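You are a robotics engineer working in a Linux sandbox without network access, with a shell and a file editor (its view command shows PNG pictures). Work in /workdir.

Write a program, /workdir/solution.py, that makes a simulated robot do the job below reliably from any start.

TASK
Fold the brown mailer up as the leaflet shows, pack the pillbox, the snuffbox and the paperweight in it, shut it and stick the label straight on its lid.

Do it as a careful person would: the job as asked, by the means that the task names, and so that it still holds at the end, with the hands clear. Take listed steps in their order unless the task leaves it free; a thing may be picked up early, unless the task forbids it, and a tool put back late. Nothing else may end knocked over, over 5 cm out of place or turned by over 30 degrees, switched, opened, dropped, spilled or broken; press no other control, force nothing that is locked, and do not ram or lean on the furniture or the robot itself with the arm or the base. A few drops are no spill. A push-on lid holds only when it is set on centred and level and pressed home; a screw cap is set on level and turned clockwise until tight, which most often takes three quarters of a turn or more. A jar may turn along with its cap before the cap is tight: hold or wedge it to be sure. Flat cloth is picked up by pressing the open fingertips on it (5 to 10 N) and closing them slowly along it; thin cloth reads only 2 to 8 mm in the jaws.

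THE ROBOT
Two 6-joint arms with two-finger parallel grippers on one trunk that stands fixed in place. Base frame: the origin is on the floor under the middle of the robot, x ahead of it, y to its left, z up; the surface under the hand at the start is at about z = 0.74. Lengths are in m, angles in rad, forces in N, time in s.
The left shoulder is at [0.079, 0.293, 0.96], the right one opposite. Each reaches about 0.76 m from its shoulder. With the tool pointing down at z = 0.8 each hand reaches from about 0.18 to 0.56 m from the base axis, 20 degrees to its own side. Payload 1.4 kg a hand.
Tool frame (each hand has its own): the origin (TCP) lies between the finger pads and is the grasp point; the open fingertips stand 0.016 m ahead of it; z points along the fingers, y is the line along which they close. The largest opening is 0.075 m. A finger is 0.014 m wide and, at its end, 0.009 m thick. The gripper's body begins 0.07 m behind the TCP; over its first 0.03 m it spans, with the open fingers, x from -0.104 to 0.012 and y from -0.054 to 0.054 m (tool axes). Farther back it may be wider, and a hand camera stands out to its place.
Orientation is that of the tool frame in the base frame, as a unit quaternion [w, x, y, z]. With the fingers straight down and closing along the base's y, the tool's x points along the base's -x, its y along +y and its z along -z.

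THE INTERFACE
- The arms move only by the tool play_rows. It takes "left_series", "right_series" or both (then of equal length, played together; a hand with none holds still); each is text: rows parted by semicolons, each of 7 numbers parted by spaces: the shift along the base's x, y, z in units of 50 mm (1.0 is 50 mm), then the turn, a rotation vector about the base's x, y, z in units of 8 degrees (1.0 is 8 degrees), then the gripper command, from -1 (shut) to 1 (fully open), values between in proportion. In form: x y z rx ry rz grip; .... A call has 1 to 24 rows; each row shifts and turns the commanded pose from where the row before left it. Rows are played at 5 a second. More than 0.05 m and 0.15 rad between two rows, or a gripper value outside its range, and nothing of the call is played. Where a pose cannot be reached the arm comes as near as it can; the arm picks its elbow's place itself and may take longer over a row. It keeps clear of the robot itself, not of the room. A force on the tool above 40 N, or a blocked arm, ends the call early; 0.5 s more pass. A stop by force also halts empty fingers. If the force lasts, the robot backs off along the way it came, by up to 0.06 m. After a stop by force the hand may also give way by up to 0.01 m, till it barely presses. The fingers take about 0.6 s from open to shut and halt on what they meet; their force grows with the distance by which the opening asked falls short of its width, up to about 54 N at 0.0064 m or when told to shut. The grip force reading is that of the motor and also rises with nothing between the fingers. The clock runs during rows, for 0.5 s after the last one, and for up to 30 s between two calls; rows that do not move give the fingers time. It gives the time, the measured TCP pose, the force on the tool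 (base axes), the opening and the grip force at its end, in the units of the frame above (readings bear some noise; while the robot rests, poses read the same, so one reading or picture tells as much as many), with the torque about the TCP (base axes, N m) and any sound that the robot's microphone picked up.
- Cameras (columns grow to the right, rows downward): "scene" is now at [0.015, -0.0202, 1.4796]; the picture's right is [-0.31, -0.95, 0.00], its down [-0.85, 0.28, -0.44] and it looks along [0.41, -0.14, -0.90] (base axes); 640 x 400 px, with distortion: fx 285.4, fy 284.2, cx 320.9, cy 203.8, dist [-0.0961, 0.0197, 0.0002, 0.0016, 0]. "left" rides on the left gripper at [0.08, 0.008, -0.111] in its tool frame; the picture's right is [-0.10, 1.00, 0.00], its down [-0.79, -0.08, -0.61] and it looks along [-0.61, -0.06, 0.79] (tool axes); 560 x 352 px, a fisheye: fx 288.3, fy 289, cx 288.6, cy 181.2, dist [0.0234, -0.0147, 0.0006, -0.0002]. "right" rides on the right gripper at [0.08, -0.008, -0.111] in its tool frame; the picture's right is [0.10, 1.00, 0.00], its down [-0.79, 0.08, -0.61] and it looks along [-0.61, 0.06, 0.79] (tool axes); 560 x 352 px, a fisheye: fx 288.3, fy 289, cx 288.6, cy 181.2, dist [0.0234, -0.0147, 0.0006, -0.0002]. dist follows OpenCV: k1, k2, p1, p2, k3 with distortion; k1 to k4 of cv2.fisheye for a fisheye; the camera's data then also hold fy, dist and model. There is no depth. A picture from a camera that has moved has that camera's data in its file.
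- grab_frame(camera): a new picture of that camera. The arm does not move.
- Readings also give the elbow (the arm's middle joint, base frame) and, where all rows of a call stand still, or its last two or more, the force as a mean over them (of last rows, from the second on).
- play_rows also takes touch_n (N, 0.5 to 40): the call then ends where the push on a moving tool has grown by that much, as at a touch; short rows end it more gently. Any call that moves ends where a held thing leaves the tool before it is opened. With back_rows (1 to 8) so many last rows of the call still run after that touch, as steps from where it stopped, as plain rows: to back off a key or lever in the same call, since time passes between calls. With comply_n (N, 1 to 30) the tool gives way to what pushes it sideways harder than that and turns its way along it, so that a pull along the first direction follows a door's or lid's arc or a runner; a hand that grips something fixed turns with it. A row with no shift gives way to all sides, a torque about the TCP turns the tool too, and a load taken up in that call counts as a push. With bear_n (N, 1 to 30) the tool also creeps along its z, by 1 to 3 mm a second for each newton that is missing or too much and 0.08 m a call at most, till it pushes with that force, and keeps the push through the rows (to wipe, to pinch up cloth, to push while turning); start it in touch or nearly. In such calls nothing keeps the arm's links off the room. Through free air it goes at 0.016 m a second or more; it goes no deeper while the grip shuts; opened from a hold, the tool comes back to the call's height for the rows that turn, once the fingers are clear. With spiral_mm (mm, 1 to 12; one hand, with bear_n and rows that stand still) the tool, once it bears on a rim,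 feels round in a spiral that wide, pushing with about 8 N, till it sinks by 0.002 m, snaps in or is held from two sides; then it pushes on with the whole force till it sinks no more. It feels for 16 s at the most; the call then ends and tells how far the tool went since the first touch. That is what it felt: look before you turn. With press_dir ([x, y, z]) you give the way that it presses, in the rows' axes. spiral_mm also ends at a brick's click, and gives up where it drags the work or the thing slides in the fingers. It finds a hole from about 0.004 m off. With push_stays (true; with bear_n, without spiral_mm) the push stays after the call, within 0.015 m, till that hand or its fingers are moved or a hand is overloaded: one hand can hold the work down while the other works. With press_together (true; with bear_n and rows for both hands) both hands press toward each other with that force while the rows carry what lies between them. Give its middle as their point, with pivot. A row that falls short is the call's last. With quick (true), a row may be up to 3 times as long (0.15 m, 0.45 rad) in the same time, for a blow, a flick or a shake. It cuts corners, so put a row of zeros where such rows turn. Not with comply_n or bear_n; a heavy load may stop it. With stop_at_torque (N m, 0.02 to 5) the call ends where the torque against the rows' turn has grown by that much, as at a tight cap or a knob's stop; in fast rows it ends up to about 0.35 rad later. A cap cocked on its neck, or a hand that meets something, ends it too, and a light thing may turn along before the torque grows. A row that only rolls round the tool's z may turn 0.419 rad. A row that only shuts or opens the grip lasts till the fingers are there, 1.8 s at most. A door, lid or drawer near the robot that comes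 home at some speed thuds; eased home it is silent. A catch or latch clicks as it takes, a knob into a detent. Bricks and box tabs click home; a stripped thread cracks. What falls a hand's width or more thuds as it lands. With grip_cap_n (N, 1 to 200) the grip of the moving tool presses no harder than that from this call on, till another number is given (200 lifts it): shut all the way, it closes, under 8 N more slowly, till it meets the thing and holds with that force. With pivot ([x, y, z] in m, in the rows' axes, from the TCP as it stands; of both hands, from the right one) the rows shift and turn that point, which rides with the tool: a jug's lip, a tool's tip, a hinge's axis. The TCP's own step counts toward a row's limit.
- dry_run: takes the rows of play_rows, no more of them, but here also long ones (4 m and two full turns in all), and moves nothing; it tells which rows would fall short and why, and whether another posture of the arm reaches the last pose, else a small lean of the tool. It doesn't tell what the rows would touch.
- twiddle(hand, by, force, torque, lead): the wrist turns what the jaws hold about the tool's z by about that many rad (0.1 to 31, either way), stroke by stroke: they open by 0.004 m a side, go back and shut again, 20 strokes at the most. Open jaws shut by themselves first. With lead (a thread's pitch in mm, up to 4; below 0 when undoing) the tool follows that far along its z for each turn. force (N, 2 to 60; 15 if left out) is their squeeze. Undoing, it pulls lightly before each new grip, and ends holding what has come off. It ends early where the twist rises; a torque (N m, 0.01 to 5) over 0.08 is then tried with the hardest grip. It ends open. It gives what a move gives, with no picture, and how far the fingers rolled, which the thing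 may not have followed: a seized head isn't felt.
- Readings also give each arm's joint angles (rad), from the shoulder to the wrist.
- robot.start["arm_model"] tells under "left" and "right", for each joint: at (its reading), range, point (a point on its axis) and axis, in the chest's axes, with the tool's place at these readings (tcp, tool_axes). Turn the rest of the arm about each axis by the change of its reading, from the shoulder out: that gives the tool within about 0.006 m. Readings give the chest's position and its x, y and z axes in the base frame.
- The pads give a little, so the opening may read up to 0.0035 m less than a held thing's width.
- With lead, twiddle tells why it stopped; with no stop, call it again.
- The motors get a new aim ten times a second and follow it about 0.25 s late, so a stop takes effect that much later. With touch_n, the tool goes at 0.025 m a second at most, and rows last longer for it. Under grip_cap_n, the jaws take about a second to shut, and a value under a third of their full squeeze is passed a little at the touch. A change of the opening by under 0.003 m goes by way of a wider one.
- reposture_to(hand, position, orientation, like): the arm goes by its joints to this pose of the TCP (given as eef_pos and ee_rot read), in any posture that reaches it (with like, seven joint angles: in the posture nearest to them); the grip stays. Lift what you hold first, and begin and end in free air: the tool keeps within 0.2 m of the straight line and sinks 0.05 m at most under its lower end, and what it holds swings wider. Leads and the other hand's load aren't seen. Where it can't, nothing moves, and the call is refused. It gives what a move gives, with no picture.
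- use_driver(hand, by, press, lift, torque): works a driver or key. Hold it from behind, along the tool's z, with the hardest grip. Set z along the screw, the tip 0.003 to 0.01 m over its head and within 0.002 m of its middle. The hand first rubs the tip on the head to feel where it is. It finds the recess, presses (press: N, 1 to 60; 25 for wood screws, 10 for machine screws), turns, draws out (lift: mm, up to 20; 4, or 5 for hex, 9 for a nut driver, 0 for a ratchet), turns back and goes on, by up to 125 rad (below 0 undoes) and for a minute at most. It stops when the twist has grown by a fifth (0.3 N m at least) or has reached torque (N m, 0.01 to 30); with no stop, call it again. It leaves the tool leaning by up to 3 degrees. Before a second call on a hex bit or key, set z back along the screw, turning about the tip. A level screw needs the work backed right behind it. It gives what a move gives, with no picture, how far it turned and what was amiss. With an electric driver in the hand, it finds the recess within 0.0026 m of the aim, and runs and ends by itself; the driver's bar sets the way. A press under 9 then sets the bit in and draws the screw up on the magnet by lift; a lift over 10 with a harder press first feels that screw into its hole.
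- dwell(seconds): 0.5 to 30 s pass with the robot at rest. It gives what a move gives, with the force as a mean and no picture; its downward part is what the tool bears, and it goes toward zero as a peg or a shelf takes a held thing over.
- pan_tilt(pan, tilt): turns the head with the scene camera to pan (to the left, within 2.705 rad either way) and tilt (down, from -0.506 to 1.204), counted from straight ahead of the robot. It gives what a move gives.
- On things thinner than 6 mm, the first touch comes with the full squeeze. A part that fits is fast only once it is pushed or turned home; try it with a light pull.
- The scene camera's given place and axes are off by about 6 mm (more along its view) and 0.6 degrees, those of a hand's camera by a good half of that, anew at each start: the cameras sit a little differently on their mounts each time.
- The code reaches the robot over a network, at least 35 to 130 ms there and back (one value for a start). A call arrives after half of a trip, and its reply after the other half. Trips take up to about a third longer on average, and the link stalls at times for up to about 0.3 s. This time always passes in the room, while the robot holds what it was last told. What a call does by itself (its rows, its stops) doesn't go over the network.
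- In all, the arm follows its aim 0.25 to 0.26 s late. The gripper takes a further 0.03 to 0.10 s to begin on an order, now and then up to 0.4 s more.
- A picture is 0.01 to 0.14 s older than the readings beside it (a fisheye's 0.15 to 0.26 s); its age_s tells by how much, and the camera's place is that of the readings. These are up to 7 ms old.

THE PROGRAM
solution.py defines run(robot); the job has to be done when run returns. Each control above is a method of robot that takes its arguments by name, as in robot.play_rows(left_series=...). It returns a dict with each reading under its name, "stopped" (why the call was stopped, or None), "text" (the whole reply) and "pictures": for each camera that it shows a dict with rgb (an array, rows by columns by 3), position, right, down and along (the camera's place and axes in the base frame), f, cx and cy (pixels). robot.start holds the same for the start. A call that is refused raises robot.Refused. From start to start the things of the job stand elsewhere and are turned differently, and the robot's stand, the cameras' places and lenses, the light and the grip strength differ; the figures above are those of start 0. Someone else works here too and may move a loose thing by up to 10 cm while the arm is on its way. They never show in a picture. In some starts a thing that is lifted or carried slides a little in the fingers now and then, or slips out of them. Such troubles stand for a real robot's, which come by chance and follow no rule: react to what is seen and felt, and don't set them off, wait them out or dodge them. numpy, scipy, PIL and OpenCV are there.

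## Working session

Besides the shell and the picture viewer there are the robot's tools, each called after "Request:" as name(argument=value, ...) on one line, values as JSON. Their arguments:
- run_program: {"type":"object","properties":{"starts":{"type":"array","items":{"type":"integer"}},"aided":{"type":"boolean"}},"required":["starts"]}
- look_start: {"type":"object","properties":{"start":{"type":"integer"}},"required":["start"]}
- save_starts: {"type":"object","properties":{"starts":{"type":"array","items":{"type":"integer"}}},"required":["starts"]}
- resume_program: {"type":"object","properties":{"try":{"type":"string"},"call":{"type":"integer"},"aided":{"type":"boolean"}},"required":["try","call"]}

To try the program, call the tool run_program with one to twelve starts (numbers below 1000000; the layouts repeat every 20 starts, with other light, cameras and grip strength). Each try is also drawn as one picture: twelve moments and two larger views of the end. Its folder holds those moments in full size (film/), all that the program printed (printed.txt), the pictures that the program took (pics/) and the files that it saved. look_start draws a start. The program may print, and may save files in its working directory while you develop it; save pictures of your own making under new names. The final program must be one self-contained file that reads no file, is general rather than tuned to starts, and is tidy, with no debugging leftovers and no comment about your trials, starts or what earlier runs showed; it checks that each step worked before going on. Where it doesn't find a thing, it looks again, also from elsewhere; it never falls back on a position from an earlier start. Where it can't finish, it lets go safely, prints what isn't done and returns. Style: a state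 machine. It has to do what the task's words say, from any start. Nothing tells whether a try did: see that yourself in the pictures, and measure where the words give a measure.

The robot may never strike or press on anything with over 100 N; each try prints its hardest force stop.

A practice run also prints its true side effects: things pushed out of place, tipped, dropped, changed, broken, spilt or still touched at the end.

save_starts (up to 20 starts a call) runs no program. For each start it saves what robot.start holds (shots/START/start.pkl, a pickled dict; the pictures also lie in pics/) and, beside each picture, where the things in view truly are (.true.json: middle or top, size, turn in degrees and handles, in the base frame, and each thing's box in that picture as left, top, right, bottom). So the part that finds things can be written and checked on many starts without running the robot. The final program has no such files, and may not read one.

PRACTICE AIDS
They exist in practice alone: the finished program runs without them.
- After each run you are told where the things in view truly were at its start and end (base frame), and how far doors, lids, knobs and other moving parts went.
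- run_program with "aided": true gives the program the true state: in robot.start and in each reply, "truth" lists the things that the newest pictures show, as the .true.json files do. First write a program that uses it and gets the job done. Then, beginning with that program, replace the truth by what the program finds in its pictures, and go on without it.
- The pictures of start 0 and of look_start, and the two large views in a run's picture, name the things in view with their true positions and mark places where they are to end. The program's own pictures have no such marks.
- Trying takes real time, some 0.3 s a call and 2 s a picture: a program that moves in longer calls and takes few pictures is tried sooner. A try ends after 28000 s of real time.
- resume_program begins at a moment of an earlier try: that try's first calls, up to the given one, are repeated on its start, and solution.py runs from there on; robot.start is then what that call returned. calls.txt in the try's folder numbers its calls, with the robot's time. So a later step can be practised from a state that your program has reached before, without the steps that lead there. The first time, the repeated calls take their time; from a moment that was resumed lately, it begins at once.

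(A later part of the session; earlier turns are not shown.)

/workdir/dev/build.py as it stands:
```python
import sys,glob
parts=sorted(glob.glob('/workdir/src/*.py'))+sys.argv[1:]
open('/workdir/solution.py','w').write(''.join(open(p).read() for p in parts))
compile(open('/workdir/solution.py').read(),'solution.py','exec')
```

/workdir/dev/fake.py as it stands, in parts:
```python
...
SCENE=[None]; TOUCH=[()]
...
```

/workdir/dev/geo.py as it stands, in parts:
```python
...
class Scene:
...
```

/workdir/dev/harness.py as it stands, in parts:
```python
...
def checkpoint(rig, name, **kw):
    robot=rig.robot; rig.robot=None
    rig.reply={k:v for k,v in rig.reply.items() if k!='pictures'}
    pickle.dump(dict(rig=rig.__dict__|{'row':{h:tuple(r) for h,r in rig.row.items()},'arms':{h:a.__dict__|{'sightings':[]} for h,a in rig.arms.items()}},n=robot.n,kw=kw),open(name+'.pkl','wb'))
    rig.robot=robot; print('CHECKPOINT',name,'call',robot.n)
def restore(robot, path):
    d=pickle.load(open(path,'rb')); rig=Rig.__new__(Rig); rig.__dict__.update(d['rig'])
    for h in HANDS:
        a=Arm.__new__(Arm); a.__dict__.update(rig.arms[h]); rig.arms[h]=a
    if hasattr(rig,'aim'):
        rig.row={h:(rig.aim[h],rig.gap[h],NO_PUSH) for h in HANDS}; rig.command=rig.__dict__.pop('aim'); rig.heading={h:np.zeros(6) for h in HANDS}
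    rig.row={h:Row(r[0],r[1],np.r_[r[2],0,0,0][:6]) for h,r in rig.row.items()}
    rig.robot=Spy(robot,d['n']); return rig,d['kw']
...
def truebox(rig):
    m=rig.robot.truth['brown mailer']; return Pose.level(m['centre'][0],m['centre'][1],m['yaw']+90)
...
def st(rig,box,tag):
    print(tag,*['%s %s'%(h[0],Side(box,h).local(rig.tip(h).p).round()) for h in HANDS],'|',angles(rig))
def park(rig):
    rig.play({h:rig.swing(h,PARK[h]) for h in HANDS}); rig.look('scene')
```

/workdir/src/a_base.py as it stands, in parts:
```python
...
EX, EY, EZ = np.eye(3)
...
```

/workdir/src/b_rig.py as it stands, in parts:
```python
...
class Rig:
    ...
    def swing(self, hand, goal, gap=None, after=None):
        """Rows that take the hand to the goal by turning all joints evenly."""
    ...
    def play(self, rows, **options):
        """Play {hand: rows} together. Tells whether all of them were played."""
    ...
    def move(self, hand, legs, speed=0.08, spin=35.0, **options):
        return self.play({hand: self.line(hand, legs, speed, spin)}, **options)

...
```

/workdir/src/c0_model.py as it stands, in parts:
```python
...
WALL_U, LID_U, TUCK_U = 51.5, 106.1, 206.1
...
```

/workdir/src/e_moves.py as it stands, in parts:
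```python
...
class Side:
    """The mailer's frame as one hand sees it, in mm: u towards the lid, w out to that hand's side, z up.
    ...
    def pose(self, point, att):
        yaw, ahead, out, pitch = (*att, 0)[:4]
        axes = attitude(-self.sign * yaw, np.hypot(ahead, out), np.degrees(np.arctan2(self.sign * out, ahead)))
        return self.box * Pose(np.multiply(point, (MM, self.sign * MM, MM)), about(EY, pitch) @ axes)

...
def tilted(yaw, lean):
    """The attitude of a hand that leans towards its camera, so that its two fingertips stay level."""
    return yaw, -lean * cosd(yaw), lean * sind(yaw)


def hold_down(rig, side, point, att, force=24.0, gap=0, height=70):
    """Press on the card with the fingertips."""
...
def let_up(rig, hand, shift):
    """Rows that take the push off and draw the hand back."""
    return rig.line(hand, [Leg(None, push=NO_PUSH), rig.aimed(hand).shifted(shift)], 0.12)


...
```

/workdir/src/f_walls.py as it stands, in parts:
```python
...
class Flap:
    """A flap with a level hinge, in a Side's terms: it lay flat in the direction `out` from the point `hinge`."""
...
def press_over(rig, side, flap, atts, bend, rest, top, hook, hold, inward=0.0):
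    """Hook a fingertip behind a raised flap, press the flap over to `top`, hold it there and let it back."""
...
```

```bash
cd /workdir; cat dev/harness.py dev/e2.py dev/dry.py dev/fake.py dev/opt.py dev/g1.py dev/geo.py
```

```text
# ---- DEV HARNESS
import pickle, os, time, traceback
np.set_printoptions(linewidth=200, suppress=True, precision=1)
class Spy:
    def __init__(s, robot, n=0): s.r=robot; s.start=robot.start; s.Refused=robot.Refused; s.n=n; s.truth={}
    def __getattr__(s, name):
        def call(**k):
            s.n+=1
            r=getattr(s.r,name)(**k)
            if r.get('truth') and name!='dry_run': s.truth={t['name'].replace('brown mailer ',''):t for t in r['truth']}
            if name=='play_rows':
                ex=[l for l in r['text'].split('\n') if not l.startswith(('left_','right_','clock','chest','head','left joints','right joints','stops so far'))]
                if ex or r['stopped']: print('   [call %d]'%s.n,r['stopped'],ex)
            return r
        return call
def checkpoint(rig, name, **kw):
    robot=rig.robot; rig.robot=None
    rig.reply={k:v for k,v in rig.reply.items() if k!='pictures'}
    pickle.dump(dict(rig=rig.__dict__|{'row':{h:tuple(r) for h,r in rig.row.items()},'arms':{h:a.__dict__|{'sightings':[]} for h,a in rig.arms.items()}},n=robot.n,kw=kw),open(name+'.pkl','wb'))
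    rig.robot=robot; print('CHECKPOINT',name,'call',robot.n)
def restore(robot, path):
    d=pickle.load(open(path,'rb')); rig=Rig.__new__(Rig); rig.__dict__.update(d['rig'])
    for h in HANDS:
        a=Arm.__new__(Arm); a.__dict__.update(rig.arms[h]); rig.arms[h]=a
    if hasattr(rig,'aim'):
        rig.row={h:(rig.aim[h],rig.gap[h],NO_PUSH) for h in HANDS}; rig.command=rig.__dict__.pop('aim'); rig.heading={h:np.zeros(6) for h in HANDS}
    rig.row={h:Row(r[0],r[1],np.r_[r[2],0,0,0][:6]) for h,r in rig.row.items()}
    rig.robot=Spy(robot,d['n']); return rig,d['kw']
def _mkpose(p,R): return Pose(p,R)
import sys, types
_m=types.ModuleType('devmod'); _m._mkpose=_mkpose; _mkpose.__module__='devmod'; sys.modules['devmod']=_m
Pose.__reduce__=lambda s:(_mkpose,(s.p,s.R))
SHORT={'right':'R','left':'L','outer':'o','inner':'i','wall':'','top':'t','front':'F','back':'B','ear':'e','lid':'lid','wing':'w','tuck':'tuck','flap':''}
def angles(rig):
    T=rig.robot.truth
    s=' '.join('%s=%d'%(''.join(SHORT.get(w,w) for w in n.split()),t['now']) for n,t in sorted(T.items()) if 'now' in t and abs(t['now'])>=1)
    m=T.get('brown mailer')
    return s+(' | box %s %d t%d'%((np.array(m['centre'])*1000).astype(int),m['yaw']+90,m['tilt']) if m else '')
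def truebox(rig):
    m=rig.robot.truth['brown mailer']; return Pose.level(m['centre'][0],m['centre'][1],m['yaw']+90)
def report(rig,box,tag,hands=HANDS):
    print(tag,*['%s %s F%s'%(h[0],box.local(rig.tip(h).p)*1000,np.array(rig.reply[h+'_wrist_force'])@box.R) for h in hands],'|',angles(rig))
def BP(box,u,v,z,yaw=0,lean=0,towards=0):
    return box*Pose(np.array([u,v,z])*MM,attitude(yaw,lean,towards))
def rep(rig,box,tag,hands=HANDS,look=False):
    if look: rig.look('scene')
    print(tag,*['%s %s d%s F%s'%(h[0],box.local(rig.tip(h).p)*1000,(rig.aimed(h).p-rig.tip(h).p)@box.R*1000,np.array(rig.reply[h+'_wrist_force'])@box.R) for h in hands],'|',angles(rig))
LOG=[]
def klog(rig):
    for h in HANDS:
        q=rig.joints(h); tip,pts,ax=rig.arms[h].chain(q); tcp=(tip*TIP.inverse()).p
        tau=np.cross(ax,tcp-pts)@np.array(rig.reply[h+'_wrist_force'])+ax@np.array(rig.reply[h+'_torque'])
        LOG.append((h,rig.command[h]-q,tau,rig.heading[h].copy(),q))
    pickle.dump(LOG,open('klog.pkl','wb'))
def FP(box,u,v,z,yaw,lean,towards,y):
    "pose that puts the point (0,y,0) of the tip frame at u,v,z"
    return BP(box,u,v,z,yaw,lean,towards)*Pose((0,-y*MM,0))
def lag(rig,h):
    a=rig.arms[h]; s=a.read_pose(rig.joints(h)).step_to(a.read_pose(rig.command[h])); return 'lag %d mm %d deg'%(np.linalg.norm(s[:3])*1000,np.degrees(np.linalg.norm(s[3:])))
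def st(rig,box,tag):
    print(tag,*['%s %s'%(h[0],Side(box,h).local(rig.tip(h).p).round()) for h in HANDS],'|',angles(rig))
def park(rig):
    rig.play({h:rig.swing(h,PARK[h]) for h in HANDS}); rig.look('scene')
def run(robot):
    rig,kw=restore(robot,'/workdir/runs/041_start16/p5.pkl'); box=kw['box']
    L,R=Side(box,'left'),Side(box,'right')
    rig.play({'right':rig.swing('right',R.pose((150,220,200),(-45,-12,15)),0)})
    hold_down(rig,L,(-15,166,3),tilted(95,36),22,60); st(rig,box,'hold')
    press_over(rig,R,Flap((WALL_U,104,1.4),EX,143),((-45,-12,15),(-45,0,15),(-45,10,15)),3.2,70,160,27,6,30); st(rig,box,'off')
    rig.play({'right':rig.swing('right',R.pose((60,260,220),(0,0,15)),0)})
    rig.play({'right':rig.swing('right',R.pose((-110,40,130),(70,0,41)),0)})
    press_over(rig,R,Flap((-WALL_U,-78,1.4),-EX,55.2),((70,0,41,-9),(70,0,41,-15),(70,0,41,-6)),8,44,152,16,6); st(rig,box,'off')
    rig.play({'left':let_up(rig,'left',(0,0.03,0.08))})
    park(rig); st(rig,box,'end')
    checkpoint(rig,'p6',box=truebox(rig))
# run a probe offline, printing margins: python3 dev/dry.py dev/e2.py
import sys
exec(open('/workdir/dev/fake.py').read())
_restore=restore
def restore(robot,path):
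    f=Fake(); rig,kw=_restore(f,path); f.rig=rig; watch(rig); rig.look=lambda c:None; globals()['truebox']=lambda r:kw['box']; return rig,kw
def checkpoint(*a,**k): pass
exec(open(sys.argv[1]).read()); run(None)
exec(open('/workdir/dev/geo.py').read())
class Fake:
    "offline robot: follows commands exactly"
    Refused=Exception
    def __init__(s): s.start=S0; s.rig=None; s.verbose=False
    def play_rows(s,**k):
        if s.verbose:
            for a,b in k.items(): print(a); print(np.array([[float(x) for x in r.split()] for r in b.split(';')])*[50,50,50,8,8,8,1])
        r=dict(s.rig.reply); r['stopped']=None; r['text']=''
        for h in HANDS:
            q=s.rig.row[h].joints; T=s.rig.arms[h].read_pose(q)*TIP.inverse(); x,y,z,w=Rotation.from_matrix(T.R).as_quat()
            r[h+'_eef_pos']=T.p; r[h+'_ee_rot']=[w,x,y,z]; r[h+'_joint angles']=np.insert(q,2,0); r[h+'_finger_gap']=s.rig.row[h].gap
        return r
    def dwell(s,**k): return s.rig.reply
def fake(path):
    f=Fake(); rig,kw=restore(f,path); f.rig=rig; return rig,kw,f
def blockm(hand,q,gap):
    pose=ARMS[hand].read_pose(q); L=links(hand,q)
    return min(min((block_d(T.apply(p.pts)).min()*1000-20,n) for n,T,p in hand_pieces(pose,gap)),((block_d(L[7:,:3])-L[7:,3]).min()*1000-20,'link'))
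SCENE=[None]; TOUCH=[()]
def watch(rig,every=2):
    "print worst margins of each play"
    orig=rig.play
    def play(rows,**k):
        n=max(len(r) for r in rows.values()); R={h:(rows[h]+[rows[h][-1]]*n)[:n] if h in rows else [rig.row[h]]*n for h in HANDS}
        W={}
        def note(k,v,i):
            if k not in W or v[0]<W[k][0]: W[k]=(v[0],'%s@%d/%d'%(v[1],i,n))
        for i in sorted(set(list(range(0,n,every))+[n-1])):
            C={}
            for h in HANDS:
                r=R[h][i]; tip,P,A=rig.arms[h].chain(r.joints); d=np.c_[np.cross(A,tip.p-P),A]@r.push/JOINT_STIFFNESS; C[h]=r.joints+d/max(1,np.abs(d).max()/MOST_LEAD)
            for h in rows:
                r=R[h][i]; lim=rig.arms[h].limits; m=np.minimum(C[h]-lim[:,0],lim[:,1]-C[h])
                note(h[0]+'.lim',(np.degrees(m.min()),'j%d'%(m.argmin()+1)),i); note(h[0]+'.block',blockm(h,C[h],r.gap),i)
                o=OTHER[h]; sc=SCENE[0](i/max(n-1,1)) if callable(SCENE[0]) else SCENE[0] or Scene(Pose.level(2,0,0),{})
                c,_=clear(h,rig.arms[h].true_pose(r.joints),r.gap,sc,TOUCH[0],r.joints)
                note(h[0]+'.table',c['table'],i)
                if SCENE[0]: note(h[0]+'.card',c['card'],i)
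            c,_=clear('left',ARMS['left'].read_pose(C['left']),R['left'][i].gap,Scene(Pose.level(2,0,0),{}),(),C['left'],('right',ARMS['right'].read_pose(C['right']),R['right'][i].gap,C['right']))
            note('other',c['other'],i)
            l,r=R['left'][i],R['right'][i]; c,_=clear('left',rig.arms['left'].true_pose(l.joints),l.gap,Scene(Pose.level(2,0,0),{}),(),l.joints,('right',rig.arms['right'].true_pose(r.joints),r.gap,r.joints)); note('real',(c['other'][0]+15,c['other'][1]),i)
        import inspect; print('%-16s'%'<'.join(f.function[:9] for f in inspect.stack()[1:3]),fmt({k:v for k,v in W.items() if v[0]<(12 if 'lim' in k or 'card' in k else 25)}))
        return orig(rows,**k)
    rig.play=play
Spy.__getattr__=lambda s,name:getattr(s.r,name)
EMPTY=Scene(Pose.level(2,0,0),{})
def cmdq(h,leg,q=None):
    q=ARMS[h].solve(leg.pose,ARMS[h].home if q is None else q,true=False)[0]; tip,P,A=ARMS[h].chain(q)
    return q,q+np.c_[np.cross(A,tip.p-P),A]@(NO_PUSH if leg.push is None else leg.push)/JOINT_STIFFNESS
def pair(l,r):
    "real and commanded clearance of two legs (left, right)"
    (ql,cl),(qr,cr)=cmdq('left',l),cmdq('right',r); gl,gr=l.gap or 0,r.gap or 0
    f=lambda a,b:clear('left',ARMS['left'].read_pose(a),gl,EMPTY,(),a,('right',ARMS['right'].read_pose(b),gr,b))[0]['other'][0]+15
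    return f(ql,qr),f(cl,cr)
def solo(h,leg,sc,touch=()):
    q,c=cmdq(h,leg); o,_=clear(h,leg.pose,leg.gap or 0,sc,touch,q); o['block']=blockm(h,c,leg.gap or 0); return o
exec(open('/workdir/dev/fake.py').read())
NEED=dict(reach=8,card=7,table=10,block=8,lag=0,real=16,cmd=10)
def margins(states):
    "states: list of (scene, {hand:(leg,touch)}) -> worst margins beyond NEED"
    W={}
    def note(k,v,i,tag=''):
        m=v-NEED[k.split('.')[-1]]
        if k not in W or m<W[k][0]: W[k]=(m,v,'%s@%d'%(tag,i))
    cache={}
    for i,(sc,hs) in enumerate(states):
        Q={}
        for h,(leg,touch) in hs.items():
            if id(leg) not in cache: cache[id(leg)]=cmdq(h,leg)
            q,c=Q[h]=cache[id(leg)]; g=leg.gap or 0
            o,_=clear(h,leg.pose,g,sc,touch,q); o['block']=blockm(h,c,g)
            lim=ARMS[h].limits; m=np.minimum(c-lim[:,0],lim[:,1]-c); o['reach']=min(o['reach'],(np.degrees(m.min()),'c%d'%(m.argmin()+1)))
            for k,v in o.items(): note(h[0]+'.'+k,v[0],i,v[1])
            note(h[0]+'.lag',(12.6-np.degrees(np.abs(c-q).max()))*4,i)
        if len(hs)==2:
            gl,gr=hs['left'][0].gap or 0,hs['right'][0].gap or 0
            f=lambda a,b:clear('left',ARMS['left'].read_pose(a),gl,EMPTY,(),a,('right',ARMS['right'].read_pose(b),gr,b))[0]['other']
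            for k,n in ((0,'real'),(1,'cmd')):
                o=f(Q['left'][k],Q['right'][k]); note(n,o[0]+15,i,o[1])
    return W
def show(W,below=15): return ' '.join('%s %d(%s)'%(k,v[1],v[2]) for k,v in sorted(W.items(),key=lambda kv:kv[1][0]) if v[0]<below)
def optimise(make,x0,sig,lo=None,hi=None,n=150,cost=lambda x:0,seed=0):
    rng=np.random.default_rng(seed); x0=np.array(x0,float); sig=np.array(sig,float)
    def score(x):
        W=margins(make(x)); m=np.array([v[0] for v in W.values()]); return -4*np.log(np.exp(-np.clip(m,-200,40)/4).sum())-cost(x),W
    best,(bs,bW)=x0,score(x0); s=1.0
    for k in range(n):
        x=best+s*sig*rng.standard_normal(len(sig))*(rng.random(len(sig))<0.6)
        if lo is not None: x=np.clip(x,lo,hi)
        v,W=score(x)
        if v>bs: best,bs,bW=x,v,W; s=min(s*1.3,1.5)
        else: s=max(s*0.96,0.25)
    print('best %.1f'%bs,best.round(),show(bW)); return best
exec(open('/workdir/dev/opt.py').read())
box=Pose.level(0.39,0,0);L,R=Side(box,'left'),Side(box,'right')
def make(x):
    hu,hw,hy,hl,pw,py,po,p1,p2,p3=x
    H=L.leg((hu,hw,3),tilted(hy,hl),(-2,0,-22),60); f=Flap((-WALL_U,pw,1.4),-EX,55.2); S=[]
    for a,p in ((44,p1),(90,p2),(125,p3),(152,p3)):
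        att=(py,0,po,p)
        pt=f.point(a,39,1.4+R.reach(att,f.radial(a+90))) if a>80 else f.point(a)+(-14,0,-16)
        hs={'right':(R.leg(pt,att,f.push(a,8,3)*(a>50)),('front',)),'left':(H,())}
        S.append((Scene(box,{'back':84,'front':a}),hs))
    return S
for x0 in ((-10,160,90,25,-60,90,30,-10,-10,-5),(-20,185,10,20,-70,90,30,-10,-10,-5)):
  optimise(make,x0,(5,5,10,4,5,8,4,4,4,4),(-25,150,-20,0,-88,60,0,-25,-15,-15),(10,185,125,45,0,130,50,10,20,20),n=200,cost=lambda x:max(0,x[1]+x[4]-80)*0.15)
print('pinch')
def make(x):
    pw,po=x; f=Flap((-WALL_U,pw,1.4),-EX,55.2); S=[]
    for a in (44,90,120): S.append((Scene(box,{'back':B,'front':a}),{'right':(R.leg(f.point(a,40),(90,0,po,a-90)),('front','right front ear'))}))
    return S
for B in (70,80): optimise(make,(75,35),(5,5),(30,0),(90,60),n=40)
# offline geometry: hands, arms, box, clearances, drawing
exec(open('/workdir/dev/off.py').read())
from scipy.spatial import ConvexHull
S0=start(16); ARMS={h:Arm(h,S0) for h in HANDS}
def boxpts(x,y,z): return np.array([(a,b,c) for a in x for b in y for c in z],float)
def cyl(cx,r,z0,z1): return np.array([(cx+r*np.cos(a),r*np.sin(a),z) for a in np.arange(8)*np.pi/4 for z in (z0,z1)])
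class Piece:
    def __init__(s,pts,step=9):
        s.v=np.array(pts)*MM; h=ConvexHull(s.v); s.eq=np.unique(h.equations.round(6),axis=0); s.tri=h.simplices; s.n=h.equations[:,:3]
        P=[]
        for t in s.tri:
            for a,b in ((0,1),(1,2),(2,0)):
                A,B=s.v[t[a]],s.v[t[b]]; k=int(np.linalg.norm(B-A)/(step*MM))+1
                P+=list(A+(B-A)*np.linspace(0,1,k+1)[:,None])
        P=np.array(P); _,i=np.unique((P/(step*MM*0.8)).round(),axis=0,return_index=True); s.pts=np.vstack([P[i],s.v])
    def sdf(s,P): return (P@s.eq[:,:3].T+s.eq[:,3]).max(axis=1)
_f1=np.vstack([boxpts((-6,6),(0,7),(0,)),boxpts((-22,7),(0,8),(-21,))]); _f2=np.vstack([boxpts((-22,7),(0,8),(-21,)),boxpts((-72,11),(0,28),(-80,-86))])
FING={s:[Piece(f*(1,s,1),6 if f is _f1 else 9) for f in (_f1,_f2)] for s in (1,-1)}
BODY={'body':Piece(boxpts((-104,12),(-54,54),(-86,-116)),12),'motor':Piece(cyl(-44,33,-116,-170),14),'cam':Piece(boxpts((62,98),(-22,22),(-108,-146)),12),'stalk':Piece(boxpts((-15,65),(-8,8),(-130,-146)),14)}
def hand_pieces(pose,gap):
    out=[(n,pose,p) for n,p in BODY.items()]
    for s in (1,-1):
        for k,p in enumerate(FING[s]): out.append((('tip','finger')[k],pose*Pose((0,s*gap/2,0)),p))
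    return out
def links(hand,q):
    _,P,A=ARMS[hand].chain(q); out=[]
    for a,b,r in ((1,2,.042),(2,3,.038),(3,4,.038),(4,5,.035)):
        for t in np.linspace(0,1,7 if a<3 else 3): out.append(np.r_[P[a]+(P[b]-P[a])*t,r])
    d=A[4]*np.sign(A[4]@(P[4]-P[5]))
    out+=[np.r_[P[4]+d*t,0.036] for t in (0.025,0.05)]
    return np.array(out)
def _grid(o):
    c=(o[:,:2]*1000).astype(np.float32); lo,hi=c.min(0),c.max(0)
    G=[(u,v) for u in np.arange(lo[0]+3,hi[0],7) for v in np.arange(lo[1]+3,hi[1],7) if cv2.pointPolygonTest(c,(float(u),float(v)),False)>0]
    for a,b in zip(c,np.roll(c,1,0)): G+=list(a+(b-a)*np.linspace(0,1,int(np.linalg.norm(b-a)/4)+1,endpoint=False)[:,None])
    return np.c_[G,[1.4]*len(G)]*MM
GRID={n:_grid(p.outline) for n,p in PANELS.items()}
class Scene:
    def __init__(s,box,angles):
        s.box,s.angles=box,angles; s.poses=panel_poses(box,angles)
        s.pts=np.vstack([s.poses[n].apply(g) for n,g in GRID.items()]); s.own=np.concatenate([[n]*len(g) for n,g in GRID.items()])
        s.up=s.pts[:,2]>TABLE_Z+0.004
def block_d(P): return np.maximum(P[:,0]-0.15,P[:,2]-0.84)
def clear(hand,pose,gap,scene,touch=(),q=None,other=None):
    "dict of clearances in mm; touch = panels the tips may touch"
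    out={}
    q,miss=ARMS[hand].solve(pose,ARMS[hand].home if q is None else q,true=False)
    lim=ARMS[hand].limits; out['reach']=(-miss*1000-5 if miss>1e-3 else np.degrees(np.minimum(q-lim[:,0],lim[:,1]-q).min()),'j%d'%(np.minimum(q-lim[:,0],lim[:,1]-q).argmin()+1))
    pcs=hand_pieces(pose,gap); L=links(hand,q)
    P,own=scene.pts[scene.up],scene.own[scene.up]; free=~np.isin(own,list(touch)); best=(99,'')
    for n,T,p in pcs:
        sel=free if n=='tip' else slice(None)
        if len(P[sel]):
            d=p.sdf(T.local(P[sel]))*1000-1.4
            if n=='finger': d=d+np.where(free,0,4)
            i=d.argmin(); best=min(best,(d[i],n+'/'+own[sel][i]))
    if len(P):
        d=(np.linalg.norm(P[::3,None]-L[:,:3],axis=2)-L[:,3]).min()*1000; best=min(best,(d,'link'))
    out['card']=best
    out['table']=min(((T.apply(p.v)[:,2].min()-TABLE_Z)*1000,n) for n,T,p in pcs if n not in('tip','finger'))
    out['block']=min(min((block_d(T.apply(p.pts)).min()*1000-12,n) for n,T,p in pcs),((block_d(L[7:,:3])-L[7:,3]).min()*1000-12,'link'))
    if other is not None:
        oh,opose,ogap,oq=other; opcs=hand_pieces(opose,ogap); OL=links(oh,oq); OP=np.vstack([T.apply(p.pts) for n,T,p in opcs]); MP=np.vstack([T.apply(p.pts) for n,T,p in pcs])
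        b=min((p.sdf(T.local(OP)).min()*1000,n) for n,T,p in pcs)
        b=min(b,((np.linalg.norm(L[:,None,:3]-OL[:,:3],axis=2)-L[:,None,3]-OL[:,3]).min()*1000,'links'))
        b=min(b,((np.linalg.norm(OP[::2,None]-L[:,:3],axis=2)-L[:,3]).min()*1000,'link'),((np.linalg.norm(MP[::2,None]-OL[:,:3],axis=2)-OL[:,3]).min()*1000,'olink'))
        out['other']=(b[0]-15,b[1])
    return out,q
def fmt(c): return ' '.join('%s %d(%s)'%(k,v[0],v[1]) for k,v in c.items())
def draw(scene,hands,az,el,size=420,scale=850,centre=None):
    d=np.array([cosd(el)*cosd(az),cosd(el)*sind(az),-sind(el)]); r=np.array([sind(az),-cosd(az),0]); dn=np.cross(d,r)
    c=scene.box.apply((0.02,0,0.08)) if centre is None else centre
    im=np.full((size,size,3),235,np.uint8); zb=np.full((size,size),1e9)
    def tri(V,col):
        X=np.c_[(V-c)@r*scale+size/2,(V-c)@dn*scale+size/2]; Z=(V-c)@d
        m=np.zeros((size,size),np.uint8); cv2.fillPoly(m,[np.round(X).astype(np.int32)],1); yy,xx=np.nonzero(m)
        if not len(xx): return
        k=np.linalg.lstsq(np.c_[X,np.ones(len(X))],Z,rcond=None)[0]; z=np.clip(k[0]*xx+k[1]*yy+k[2],Z.min(),Z.max()); ok=z<zb[yy,xx]
        zb[yy[ok],xx[ok]]=z[ok]; im[yy[ok],xx[ok]]=col
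    tri(np.array([(0.17,-.5,.739),(0.7,-.5,.739),(0.7,.5,.739),(0.17,.5,.739)]),(150,190,180))
    for i,(n,p) in enumerate(PANELS.items()):
        T=scene.poses[n]; tri(T.apply(p.outline),np.array([225,180,110])*(0.6+0.3*abs(T.R[:,2]@unit((0.3,0.5,0.8)))+0.04*(i%3)))
    for h,pose,gap,q in hands:
        col=np.array((90,90,220) if h=='left' else (220,80,80))
        for n,T,p in hand_pieces(pose,gap):
            for t,nn in zip(p.tri,p.n):
                if (T.R@nn)@d<0: tri(T.apply(p.v[t]),col*(0.45+0.55*abs((T.R@nn)@unit((0.3,0.5,0.8)))))
        P=ARMS[h].chain(q)[1]; X=np.c_[(P-c)@r*scale+size/2,(P-c)@dn*scale+size/2]; cv2.polylines(im,[X.astype(np.int32)],False,col.tolist(),2)
    return im
def sheet(frames,name='/workdir/v/geo.png',views=((0,30),(90,3),(0,89))):
    cv2.imwrite(name,np.vstack([np.hstack([draw(s,h,*v,size=330,scale=680) for s,h in frames]) for v in views])[...,::-1])
```

```bash
cd /workdir; cat src/c_blank.py src/d_calib.py dev/e0.py dev/off.py; ls v runs | head -100
```

```text
# ---------------------------------------------------------- the flat blank


BLANK_EDGES = [[(256.2, 0), (256.2, 61)], [(235, 82.9), (211, 82.9)],
               [(198.9, 91), (184.5, 133.6), (152.3, 133.6), (132.4, 121.2)],
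               [(104.5, 99), (103.6, 118.7), (88.6, 142.9), (58, 142.9)],
               [(48.9, 158), (46.3, 213.9), (13, 213.9)], [(-13, 213.9), (-46.3, 213.9), (-48.9, 158)],
               [(-58, 142.9), (-88.6, 142.9), (-103.6, 118.7), (-104.5, 99)], [(-106.7, 93), (-106.7, 13)]]
BLANK_HALF = [(256, 68), (242, 83), (207, 85), (199, 88), (184, 134), (152, 134), (108, 96), (104, 119), (89, 143),
              (53, 143), (49, 154), (46, 214), (-46, 214), (-49, 154), (-53, 143), (-89, 143), (-104, 119), (-107, 95)]
BLANK_SHAPE = np.array(BLANK_HALF + [(u, -v) for u, v in BLANK_HALF[::-1]]) * MM


def blank_outline():
    """Points along the blank's cut edges, with their outward directions."""
    points, outward = [], []
    for chain in BLANK_EDGES:
        chain = np.array(chain, float)
        for a, b in zip(chain, chain[1:]):
            count, along = int(np.linalg.norm(b - a) / 4), unit(b - a)
            for t in (np.arange(count) + 0.5) / count:
                u, v = a + t * (b - a)
                points += [(u, v, 0), (u, -v, 0)]
                outward += [(along[1], -along[0], 0), (along[1], along[0], 0)]
    return np.array(points) * MM, np.array(outward)


def search_blank(view, around, reach, yaws):
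    """The level pose near `around` at which the blank's shape fits the picture best, and how well."""
    cell, half = 0.003, 0.29
    size = int(2 * half / cell)
    ticks = np.arange(-reach - half, reach + half, cell)
    grid = np.stack([*np.meshgrid(around.p[0] + ticks, around.p[1] + ticks), np.full((len(ticks),) * 2, TABLE_Z)], -1)
    evidence = view.sample(view.card * 1.0 - view.table, view.project(grid))
    best = (-np.inf, None)
    for yaw in yaws:
        shape = np.zeros((size, size), np.uint8)
        corners = (BLANK_SHAPE @ about(EZ, yaw)[:2, :2].T + half) / cell
        cv2.fillPoly(shape, [np.round(corners * 8).astype(np.int32)], 1, shift=3)
        rim = cv2.dilate(shape, np.ones((17, 17), np.uint8))
        scores = cv2.matchTemplate(evidence, 2.0 * shape.astype(np.float32) - rim, cv2.TM_CCORR) / rim.sum()
        _, score, _, (column, row) = cv2.minMaxLoc(scores)
        if score > best[0]:
            best = score, Pose.level(around.p[0] - reach + column * cell, around.p[1] - reach + row * cell, yaw)
    return best[1], best[0]


def card_edges(view, pixels, normals, reach):
    """Along each normal, the offset at which card gives way to table, and whether it does."""
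    offsets = np.arange(-reach - 4, reach + 4.1, 0.5)
    spots = pixels[:, None] + offsets[:, None] * normals[:, None]
    warmth, red = view.sample(view.warmth, spots, np.nan), view.sample(view.red, spots, np.nan)
    fits = (red[:, :-12] > 0.025) & (red[:, :-12] < 0.17) & (red[:, 12:] < -0.05)
    strength = np.where(fits, warmth[:, 4:-8] - warmth[:, 8:-4] - 0.3 * np.abs(offsets[6:-6]), -np.inf)
    first = np.nan_to_num(strength, nan=-np.inf).argmax(axis=1)
    window = np.take_along_axis(warmth, first[:, None] + np.arange(13), axis=1)
    share = (window - window[:, -1:]) / np.maximum(window[:, :1] - window[:, -1:], 1)
    found = offsets[first] + 0.5 * (share.sum(axis=1) - 0.5)
    return found, fits.any(axis=1) & np.isfinite(found)


def camera_from_blank(view, blank, camera, reaches=(12, 8, 5, 3, 3), spread=(0.02, 0.06)):
    """The camera's pose by the flat blank's outline, with the weight matrix of that measure."""
    points, outward = blank_outline()
    points, outward = blank.apply(points), outward @ blank.R.T
    facing = ((camera.p - points) * outward).sum(axis=1) > 0
    points[:, 2] += np.where(facing, 0.5 * MM, 2.1 * MM)
    step, spread = np.zeros(6), np.repeat(spread, 3)
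    for reach in reaches:
        pose = camera.nudged(step)
        pixels, normals = view.normals(points, np.cross(outward, EZ), pose)
        normals *= np.sign(((view.project(points + MM * outward, pose) - pixels) * normals).sum(axis=1))[:, None]
        offsets, seen = card_edges(view, pixels, normals, reach)
        if seen.sum() < 70:
            return None, None
        found = (pixels + offsets[:, None] * normals)[seen]

        def residuals(s):
            misses = ((view.project(points[seen], camera.nudged(s)) - found) * normals[seen]).sum(axis=1)
            return np.r_[misses, s / spread * 0.5]

        fit = least_squares(residuals, step, loss='cauchy', f_scale=reach / 6, x_scale=spread)
        step = fit.x
    if np.median(np.abs(fit.fun[:-6])) > 0.4:
        return None, None
    doubt = np.linalg.inv(fit.jac.T @ fit.jac / 0.25) + np.diag([0.0005] * 3 + [0.001] * 3) ** 2
    return camera.nudged(step), np.linalg.cholesky(np.linalg.inv(doubt)).T


# ------------------------------------------------------------- calibration

PARK = {'left': Pose((0.24, 0.40, 0.97), DOWN), 'right': Pose((0.24, -0.40, 0.97), DOWN)}
CALIBRATION_VIEWS = [(0, 0, 0, 0.30), (45, 25, -90, 0.27), (90, 0, 0, 0.29), (70, 30, 180, 0.25),
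                     (0, 30, -90, 0.25), (-60, 30, -120, 0.26), (-70, 10, -90, 0.28), (20, 15, 150, 0.27)]


def looking_at(hand, target, yaw, lean, towards, distance):
    """The tip pose that has the target in its camera's view; angles are given for the right hand."""
    R = attitude(-SIDE[hand] * yaw, lean, -SIDE[hand] * towards)
    return Pose(target - R @ (np.array([-0.42, 0, 0.907]) * distance + (0.08, 0, -0.127)), R)


def calibrate_hand(rig, hand, blank):
    arm, views = rig.arms[hand], []
    target = blank.apply((0.05, 0.04 * SIDE[hand], 0))
    target[0] = max(target[0], 0.35)
    for spec in CALIBRATION_VIEWS:
        pose = looking_at(hand, target, *spec)
        pose.p[0] = max(pose.p[0], 0.28)
        rig.play({hand: rig.swing(hand, pose, OPENING)})
        rig.grip(hand, OPENING)
        view = rig.look(hand)
        views.append(view)
        seen, _ = search_blank(view, blank, 0.045, blank.yaw + np.arange(-8, 9, 2))
        camera, weight = camera_from_blank(view, blank, blank * seen.inverse() * view.pose)
        if camera is not None:
            print(hand,spec,view.pose.step_to(camera)*1000)
            arm.sightings.append((view.joints, camera, weight))
            arm.calibrate()
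    arm.mount = fit_mount(views, arm.given_mount)
    print(arm.given_mount.step_to(arm.mount)*1000, arm.calibrate(), arm.errors*1000)
def run(robot):
    rig=Rig(Spy(robot))
    rig.play({h:rig.swing(h,PARK[h]) for h in HANDS})
    v=rig.look('scene')
    blank=truebox(rig)
    for h in HANDS:
        calibrate_hand(rig,h,blank)
        rig.play({h:rig.swing(h,PARK[h])})
    v=rig.look('scene')
    cam,_=camera_from_blank(v,blank,v.pose,(8,5,3,3),(0.006,0.01))
    rig.scene_error=v.pose.inverse()*cam
    checkpoint(rig,'cal',box=blank)
    print(os.listdir('/workdir'))
# offline: load src + harness, and a start
import glob,pickle,sys
exec(''.join(open(p).read() for p in sorted(glob.glob('/workdir/src/*.py'))+['/workdir/dev/harness.py']))
def start(n): return pickle.load(open('/workdir/shots/%d/start.pkl'%n,'rb'))
import json
def things(n):
    d=json.load(open('/workdir/shots/%d/pics/000_scene.true.json'%n))
    if not isinstance(d,list): d=[v for v in d.values() if isinstance(v,list) and v and isinstance(v[0],dict)][0]
    return {t['name']:t for t in d}
runs:
002_start0
003_start0
003_start7
004_start0
005_start0
006_start16
007_start16
008_start16
009_start16
010_start16
011_start16
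012_start16
013_start16
014_start16
015_start16
016_start16
017_start16
018_start16
019_start16
020_start16
021_start16
022_start16
023_start16
024_start16
025_start16
026_start16
027_start16
028_start16
029_start16
030_start16
031_start16
032_start16
033_start16
034_start16
035_start16
036_start16
037_start16
038_start16
039_start16
040_start16
041_start16
042_start16

v:
a.png
geo.png
leaf_a.png
m0.png
m12.png
m16.png
m4.png
m8.png
mosaic.png
s0.png
sc.png
top.png
```

View /workdir/start0/pics/000_scene.png

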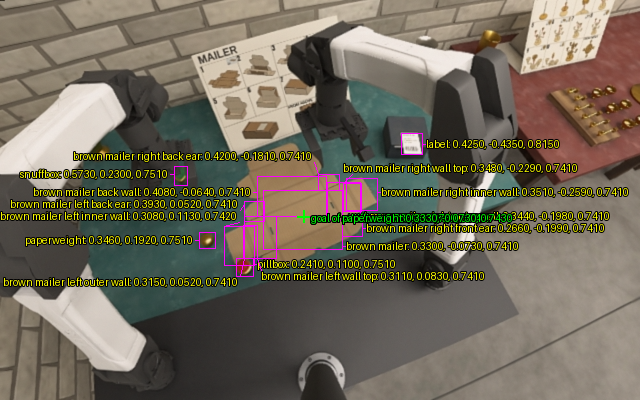

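View /workdir/v/leaf_a.png

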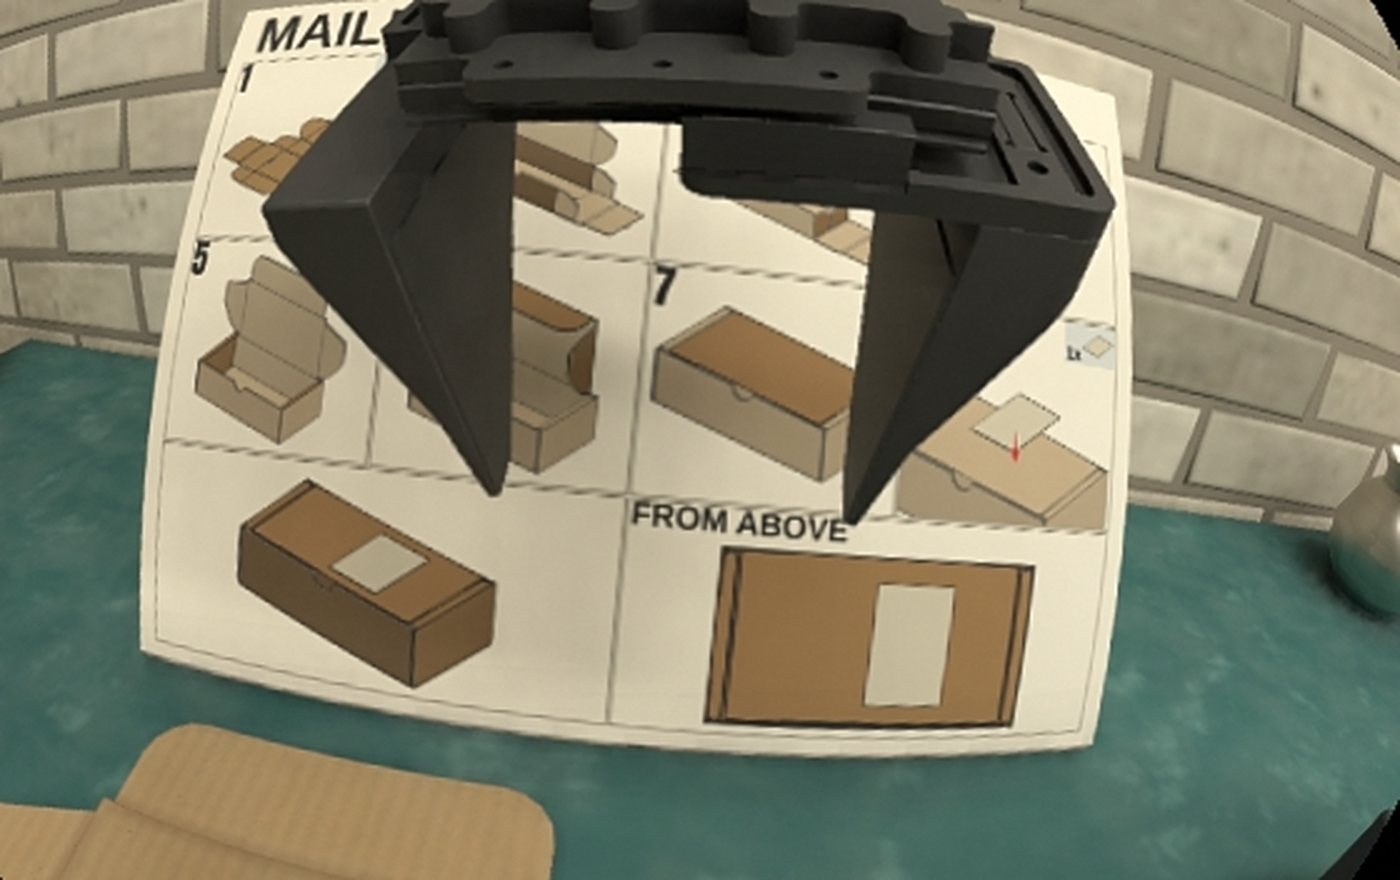

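```bash
cd /workdir; python3 - <<'E'
import json
d=json.load(open('shots/16/pics/000_scene.true.json'))
print(json.dumps(d)[:5000])
E
ls runs/041_start16 runs/041_start16/film; cat runs/041_start16/printed.txt | tail -20
```

```text
{"time_s": 0.0, "things": [{"name": "brown mailer", "centre": [0.369, -0.034, 0.741], "size": [0.196, 0.103, 0.003], "yaw": -101.0, "tilt": 0, "foot_top_z": [0.74, 0.743], "box": [293, 196, 369, 239]}, {"name": "pillbox", "centre": [0.295, 0.306, 0.751], "size": [0.04, 0.04, 0.022], "yaw": -124.0, "tilt": 0, "foot_top_z": [0.74, 0.762], "box": [194, 241, 212, 258]}, {"name": "brown mailer inside", "top": [0.373, -0.035, 0.743], "size": [0.152, 0.076], "yaw": -101.0}, {"name": "snuffbox", "centre": [0.502, 0.289, 0.751], "size": [0.034, 0.05, 0.022], "yaw": -43.0, "tilt": 0, "foot_top_z": [0.74, 0.762]}, {"name": "paperweight", "centre": [0.364, 0.264, 0.751], "size": [0.038, 0.038, 0.023], "yaw": -109.0, "tilt": 0, "foot_top_z": [0.74, 0.763], "box": [213, 218, 229, 232]}, {"name": "label", "centre": [0.346, -0.382, 0.815], "size": [0.05, 0.075, 0.0], "yaw": -68.0, "tilt": 0, "foot_top_z": [0.815, 0.816], "box": [454, 189, 487, 220]}, {"name": "label feeder", "centre": [0.388, -0.365, 0.777], "size": [0.12, 0.118, 0.075], "yaw": -68.0, "tilt": 0, "foot_top_z": [0.74, 0.815], "box": [420, 166, 489, 227]}, {"name": "brown mailer left front ear", "centre": [0.316, 0.096, 0.741], "handles": [[0.323, 0.112, 0.741]], "moves": "turns", "axis": [0.98, -0.2, 0.0], "pivot": [0.31, 0.075, 0.741], "now": -0.0, "shut_open": [90.0, 0.0], "box": [273, 230, 294, 249]}, {"name": "brown mailer left inner wall", "centre": [0.406, 0.149, 0.741], "handles": [[0.41, 0.168, 0.741]], "moves": "turns", "axis": [0.98, -0.2, 0.0], "pivot": [0.401, 0.123, 0.741], "now":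 -0.0, "shut_open": [90.0, 0.0], "box": [251, 194, 277, 227]}, {"name": "brown mailer left wall top", "centre": [0.4, 0.12, 0.741], "moves": "turns", "axis": [0.98, -0.2, 0.0], "pivot": [0.399, 0.117, 0.741], "now": -0.0, "shut_open": [90.0, 0.0], "box": [270, 195, 280, 227]}, {"name": "brown mailer left outer wall", "centre": [0.394, 0.09, 0.741], "moves": "turns", "axis": [0.98, -0.2, 0.0], "pivot": [0.389, 0.063, 0.741], "now": -0.0, "shut_open": [90.0, 0.0], "box": [272, 194, 299, 231]}, {"name": "brown mailer front wall", "centre": [0.292, -0.018, 0.741], "moves": "turns", "axis": [0.2, 0.98, 0.0], "pivot": [0.319, -0.024, 0.741], "now": 0.0, "shut_open": [90.0, 0.0], "box": [289, 231, 366, 260]}, {"name": "brown mailer left back ear", "centre": [0.469, 0.066, 0.741], "handles": [[0.468, 0.084, 0.741]], "moves": "turns", "axis": [0.98, -0.2, 0.0], "pivot": [0.466, 0.044, 0.741], "now": 0.0, "shut_open": [90.0, 0.0], "box": [284, 180, 303, 196]}, {"name": "brown mailer right inner wall", "centre": [0.333, -0.217, 0.741], "handles": [[0.329, -0.236, 0.741]], "moves": "turns", "axis": [-0.98, 0.2, 0.0], "pivot": [0.338, -0.191, 0.741], "now": 0.0, "shut_open": [90.0, 0.0], "box": [390, 208, 412, 243]}, {"name": "brown mailer back wall", "centre": [0.447, -0.049, 0.741], "moves": "turns", "axis": [-0.2, -0.98, 0.0], "pivot": [0.42, -0.044, 0.741], "now": -0.0, "shut_open": [90.0, 0.0], "box": [300, 180, 370, 204]}, {"name": "brown mailer right wall top", "centre": [0.339, -0.188, 0.741], "moves": "turns", "axis": [-0.98, 0.2, 0.0], "pivot": [0.339, -0.184, 0.741], "now": -0.0, "shut_open": [90.0, 0.0], "box": [388, 208, 392, 241]}]}
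runs/041_start16:
calls.txt
film
film.png
p5.pkl
pics
printed.txt
solution.py

runs/041_start16/film:
00_181s.png
01_193s.png
02_193s.png
03_193s.png
04_205s.png
05_205s.png
06_218s.png
07_218s.png
08_230s.png
09_230s.png
10_230s.png
11_230s.png
tipped l [115.  36. 100.] r [-96.  67.  41.] | B=70 LBe=-2 Llidw=2 Rlidw=10 | box [403  -2 756] -2 t16
under l [116.  35. 100.] r [-56.  66.  41.] | B=70 LBe=-2 Llidw=2 | box [403  -2 756] -2 t16
pinched l [ 50.  34. 119.] r [-68.  63.  32.] | B=69 F=23 LBe=-2 Llidw=2 Ro=1 | box [409  -1 751] -2 t10
up l [-176.  396.  231.] r [-58.  69.  29.] | B=70 F=80 LFe=1 RBe=-1 Rlidw=10 Ro=1 | box [399  -5 741] -2 t0
back l [-176.  396.  231.] r [-72.  66.  24.] | B=70 F=54 LFe=1 RBe=-1 Rlidw=10 | box [395  -3 743] -2 t1
off l [-176.  396.  231.] r [-105.   67.   73.] | B=70 F=43 LFe=1 RBe=-1 Rlidw=10 | box [395  -3 742] -2 t0
end l [-176.  396.  231.] r [-148.  403.  230.] | LFe=1 Rlidw=10 | box [395  -3 742] -2 t0
CHECKPOINT p5 call 109
```

```bash
cd /workdir; cat > dev/e2.py <<'E'
def run(robot):
    rig,kw=restore(robot,'/workdir/runs/041_start16/p5.pkl'); box=kw['box']
    L,R=Side(box,'left'),Side(box,'right')
    if 'SCENE' in globals(): SCENE[0]=Scene(box,{'back':70,'front':44}); TOUCH[0]=('front',)
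    hold_down(rig,L,(-15,166,3),tilted(95,36),22,60); st(rig,box,'hold')
    rig.play({'right':rig.swing('right',R.pose((-110,40,130),(70,0,41)),0)})
    press_over(rig,R,Flap((-WALL_U,-78,1.4),-EX,55.2),((70,0,41,-9),(70,0,41,-15),(70,0,41,-6)),8,44,152,16,6); st(rig,box,'off')
    rig.play({'left':let_up(rig,'left',(0,0.03,0.08))})
    rig.move('right',[R.pose((-110,60,140),(70,0,41))],0.15)
    park(rig); st(rig,box,'end')
    checkpoint(rig,'p6',box=truebox(rig))
E
python3 dev/dry.py dev/e2.py; python3 dev/build.py dev/harness.py dev/e2.py
```

```text
hold_down<run    
hold l [-15. 166.   3.] r [-141.  402.  230.] | 
run<<module>     
press_ove<run    
stroke<press_ove r.card 4(finger/front@2/13) other 22(body@4/13)
  top [-19.6 -78.   24.8] [-19.6 -78.   24.8] 
stroke<press_ove r.card 7(cam/front@2/11)
off l [-15. 166.   3.] r [-83. -78.  81.] | 
run<<module>     
move<run         
park<run         l.lim 10(j4@15/16) r.lim 9(j4@12/16)
end l [-169.  397.  230.] r [-141.  402.  230.] | 
```

Request:
resume_program(try="041_start16", call=109, aided=true)

```text
start 16: the program ran to its end; ended at 263 s after 11 calls; force stops 0; side effects: none; picture: runs/043_start16/film.png
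truly, at the start (base frame, m): brown mailer middle [0.369, -0.034, 0.741], turned -101.0 degrees; pillbox middle [0.295, 0.306, 0.751], turned -124.0 degrees; brown mailer inside top [0.373, -0.035, 0.743], turned -101.0 degrees; snuffbox middle [0.502, 0.289, 0.751], turned -43.0 degrees; paperweight middle [0.364, 0.264, 0.751], turned -109.0 degrees; label middle [0.346, -0.382, 0.815], turned -68.0 degrees; label feeder middle [0.388, -0.365, 0.777], turned -68.0 degrees; brown mailer left front ear middle [0.316, 0.096, 0.741], turned to -0.0 degrees (shut 90.0, open 0.0); brown mailer left inner wall middle [0.406, 0.149, 0.741], turned to -0.0 degrees (shut 90.0, open 0.0); brown mailer left wall top middle [0.4, 0.12, 0.741], turned to -0.0 degrees (shut 90.0, open 0.0); brown mailer left outer wall middle [0.394, 0.09, 0.741], turned to -0.0 degrees (shut 90.0, open 0.0); brown mailer front wall middle [0.292, -0.018, 0.741], turned to 0.0 degrees (shut 90.0, open 0.0); brown mailer left back ear middle [0.469, 0.066, 0.741], turned to 0.0 degrees (shut 90.0, open 0.0); brown mailer right inner wall middle [0.333, -0.217, 0.741], turned to 0.0 degrees (shut 90.0, open 0.0); brown mailer back wall middle [0.447, -0.049, 0.741], turned to -0.0 degrees (shut 90.0, open 0.0); brown mailer right wall top middle [0.339, -0.188, 0.741], turned to -0.0 degrees (shut 90.0, open 0.0)
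truly, at the end (base frame, m): brown mailer middle [0.397, -0.004, 0.742], turned -92.0 degrees; pillbox middle [0.295, 0.306, 0.751], turned -124.0 degrees; brown mailer inside top [0.4, -0.004, 0.743], turned -92.0 degrees; snuffbox middle [0.502, 0.289, 0.751], turned -43.0 degrees; paperweight middle [0.364, 0.264, 0.751], turned -109.0 degrees; label middle [0.346, -0.382, 0.815], turned -68.0 degrees; label feeder middle [0.388, -0.365, 0.777], turned -68.0 degrees; brown mailer right inner wall middle [0.39, -0.19, 0.742], turned to -0.0 degrees (shut 90.0, open 0.0); brown mailer left inner wall middle [0.403, 0.183, 0.742], turned to 0.8 degrees (shut 90.0, open 0.0); brown mailer right front ear middle [0.337, -0.119, 0.767], turned to -1.1 degrees (shut 90.0, open 0.0); brown mailer left front ear middle [0.345, 0.115, 0.767], turned to -1.1 degrees (shut 90.0, open 0.0); brown mailer right wall top middle [0.391, -0.16, 0.742], turned to -0.0 degrees (shut 90.0, open 0.0); brown mailer left wall top middle [0.402, 0.153, 0.742], turned to -0.8 degrees (shut 90.0, open 0.0); brown mailer right outer wall middle [0.392, -0.13, 0.742], turned to 0.0 degrees (shut 90.0, open 0.0); brown mailer right lid wing middle [0.475, -0.113, 0.842], turned to 10.6 degrees (shut 90.0, open 0.0); brown mailer left outer wall middle [0.401, 0.122, 0.742], turned to 0.0 degrees (shut 90.0, open 0.0)
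truly, parts that move: brown mailer left front ear turns from 90 (shut) to 0 (open) degrees: -0 at the start, -5.5 to 1.2 on the way, -1.1 at the end; brown mailer left inner wall turns from 90 (shut) to 0 (open) degrees: -0 at the start, -0 to 1 on the way, 0.8 at the end; brown mailer left wall top turns from 90 (shut) to 0 (open) degrees: -0 at the start, -0.8 to 0.3 on the way, -0.8 at the end; brown mailer left outer wall turns from 90 (shut) to 0 (open) degrees: -0 at the start, -0.1 to 0.1 on the way, 0 at the end; brown mailer front wall turns from 90 (shut) to 0 (open) degrees: 0 at the start, 0 to 138.6 on the way, 81.2 at the end; brown mailer left back ear turns from 90 (shut) to 0 (open) degrees: 0 at the start, -2.7 to 0 on the way, -2.6 at the end; brown mailer right inner wall turns from 90 (shut) to 0 (open) degrees: 0 at the start, 0 to 0 on the way, -0 at the end; brown mailer back wall turns from 90 (shut) to 0 (open) degrees: -0 at the start, -0 to 71 on the way, 71 at the end
hold l [-18. 167.   1.] r [-142.  403.  230.] | B=71 F=44 LBe=-2 LFe=1 Llidw=2 | box [396  -4 742] -2 t0
  top [-26.4 -75.3  27.1] [-19.6 -78.   24.8] B=71 F=137 LBe=-2 LFe=-2 Llidw=2 RFe=-2 | box [396  -4 741] -2 t0
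off l [-18. 167.   1.] r [-84. -76.  79.] | B=71 F=81 LBe=-2 LFe=-1 Li=1 Llidw=2 RFe=-1 | box [396  -4 742] -2 t0
end l [-171.  397.  230.] r [-142.  404.  229.] | LFe=-1 RFe=-1 Rlidw=10 | box [397  -4 742] -2 t0
CHECKPOINT p6 call 120
```

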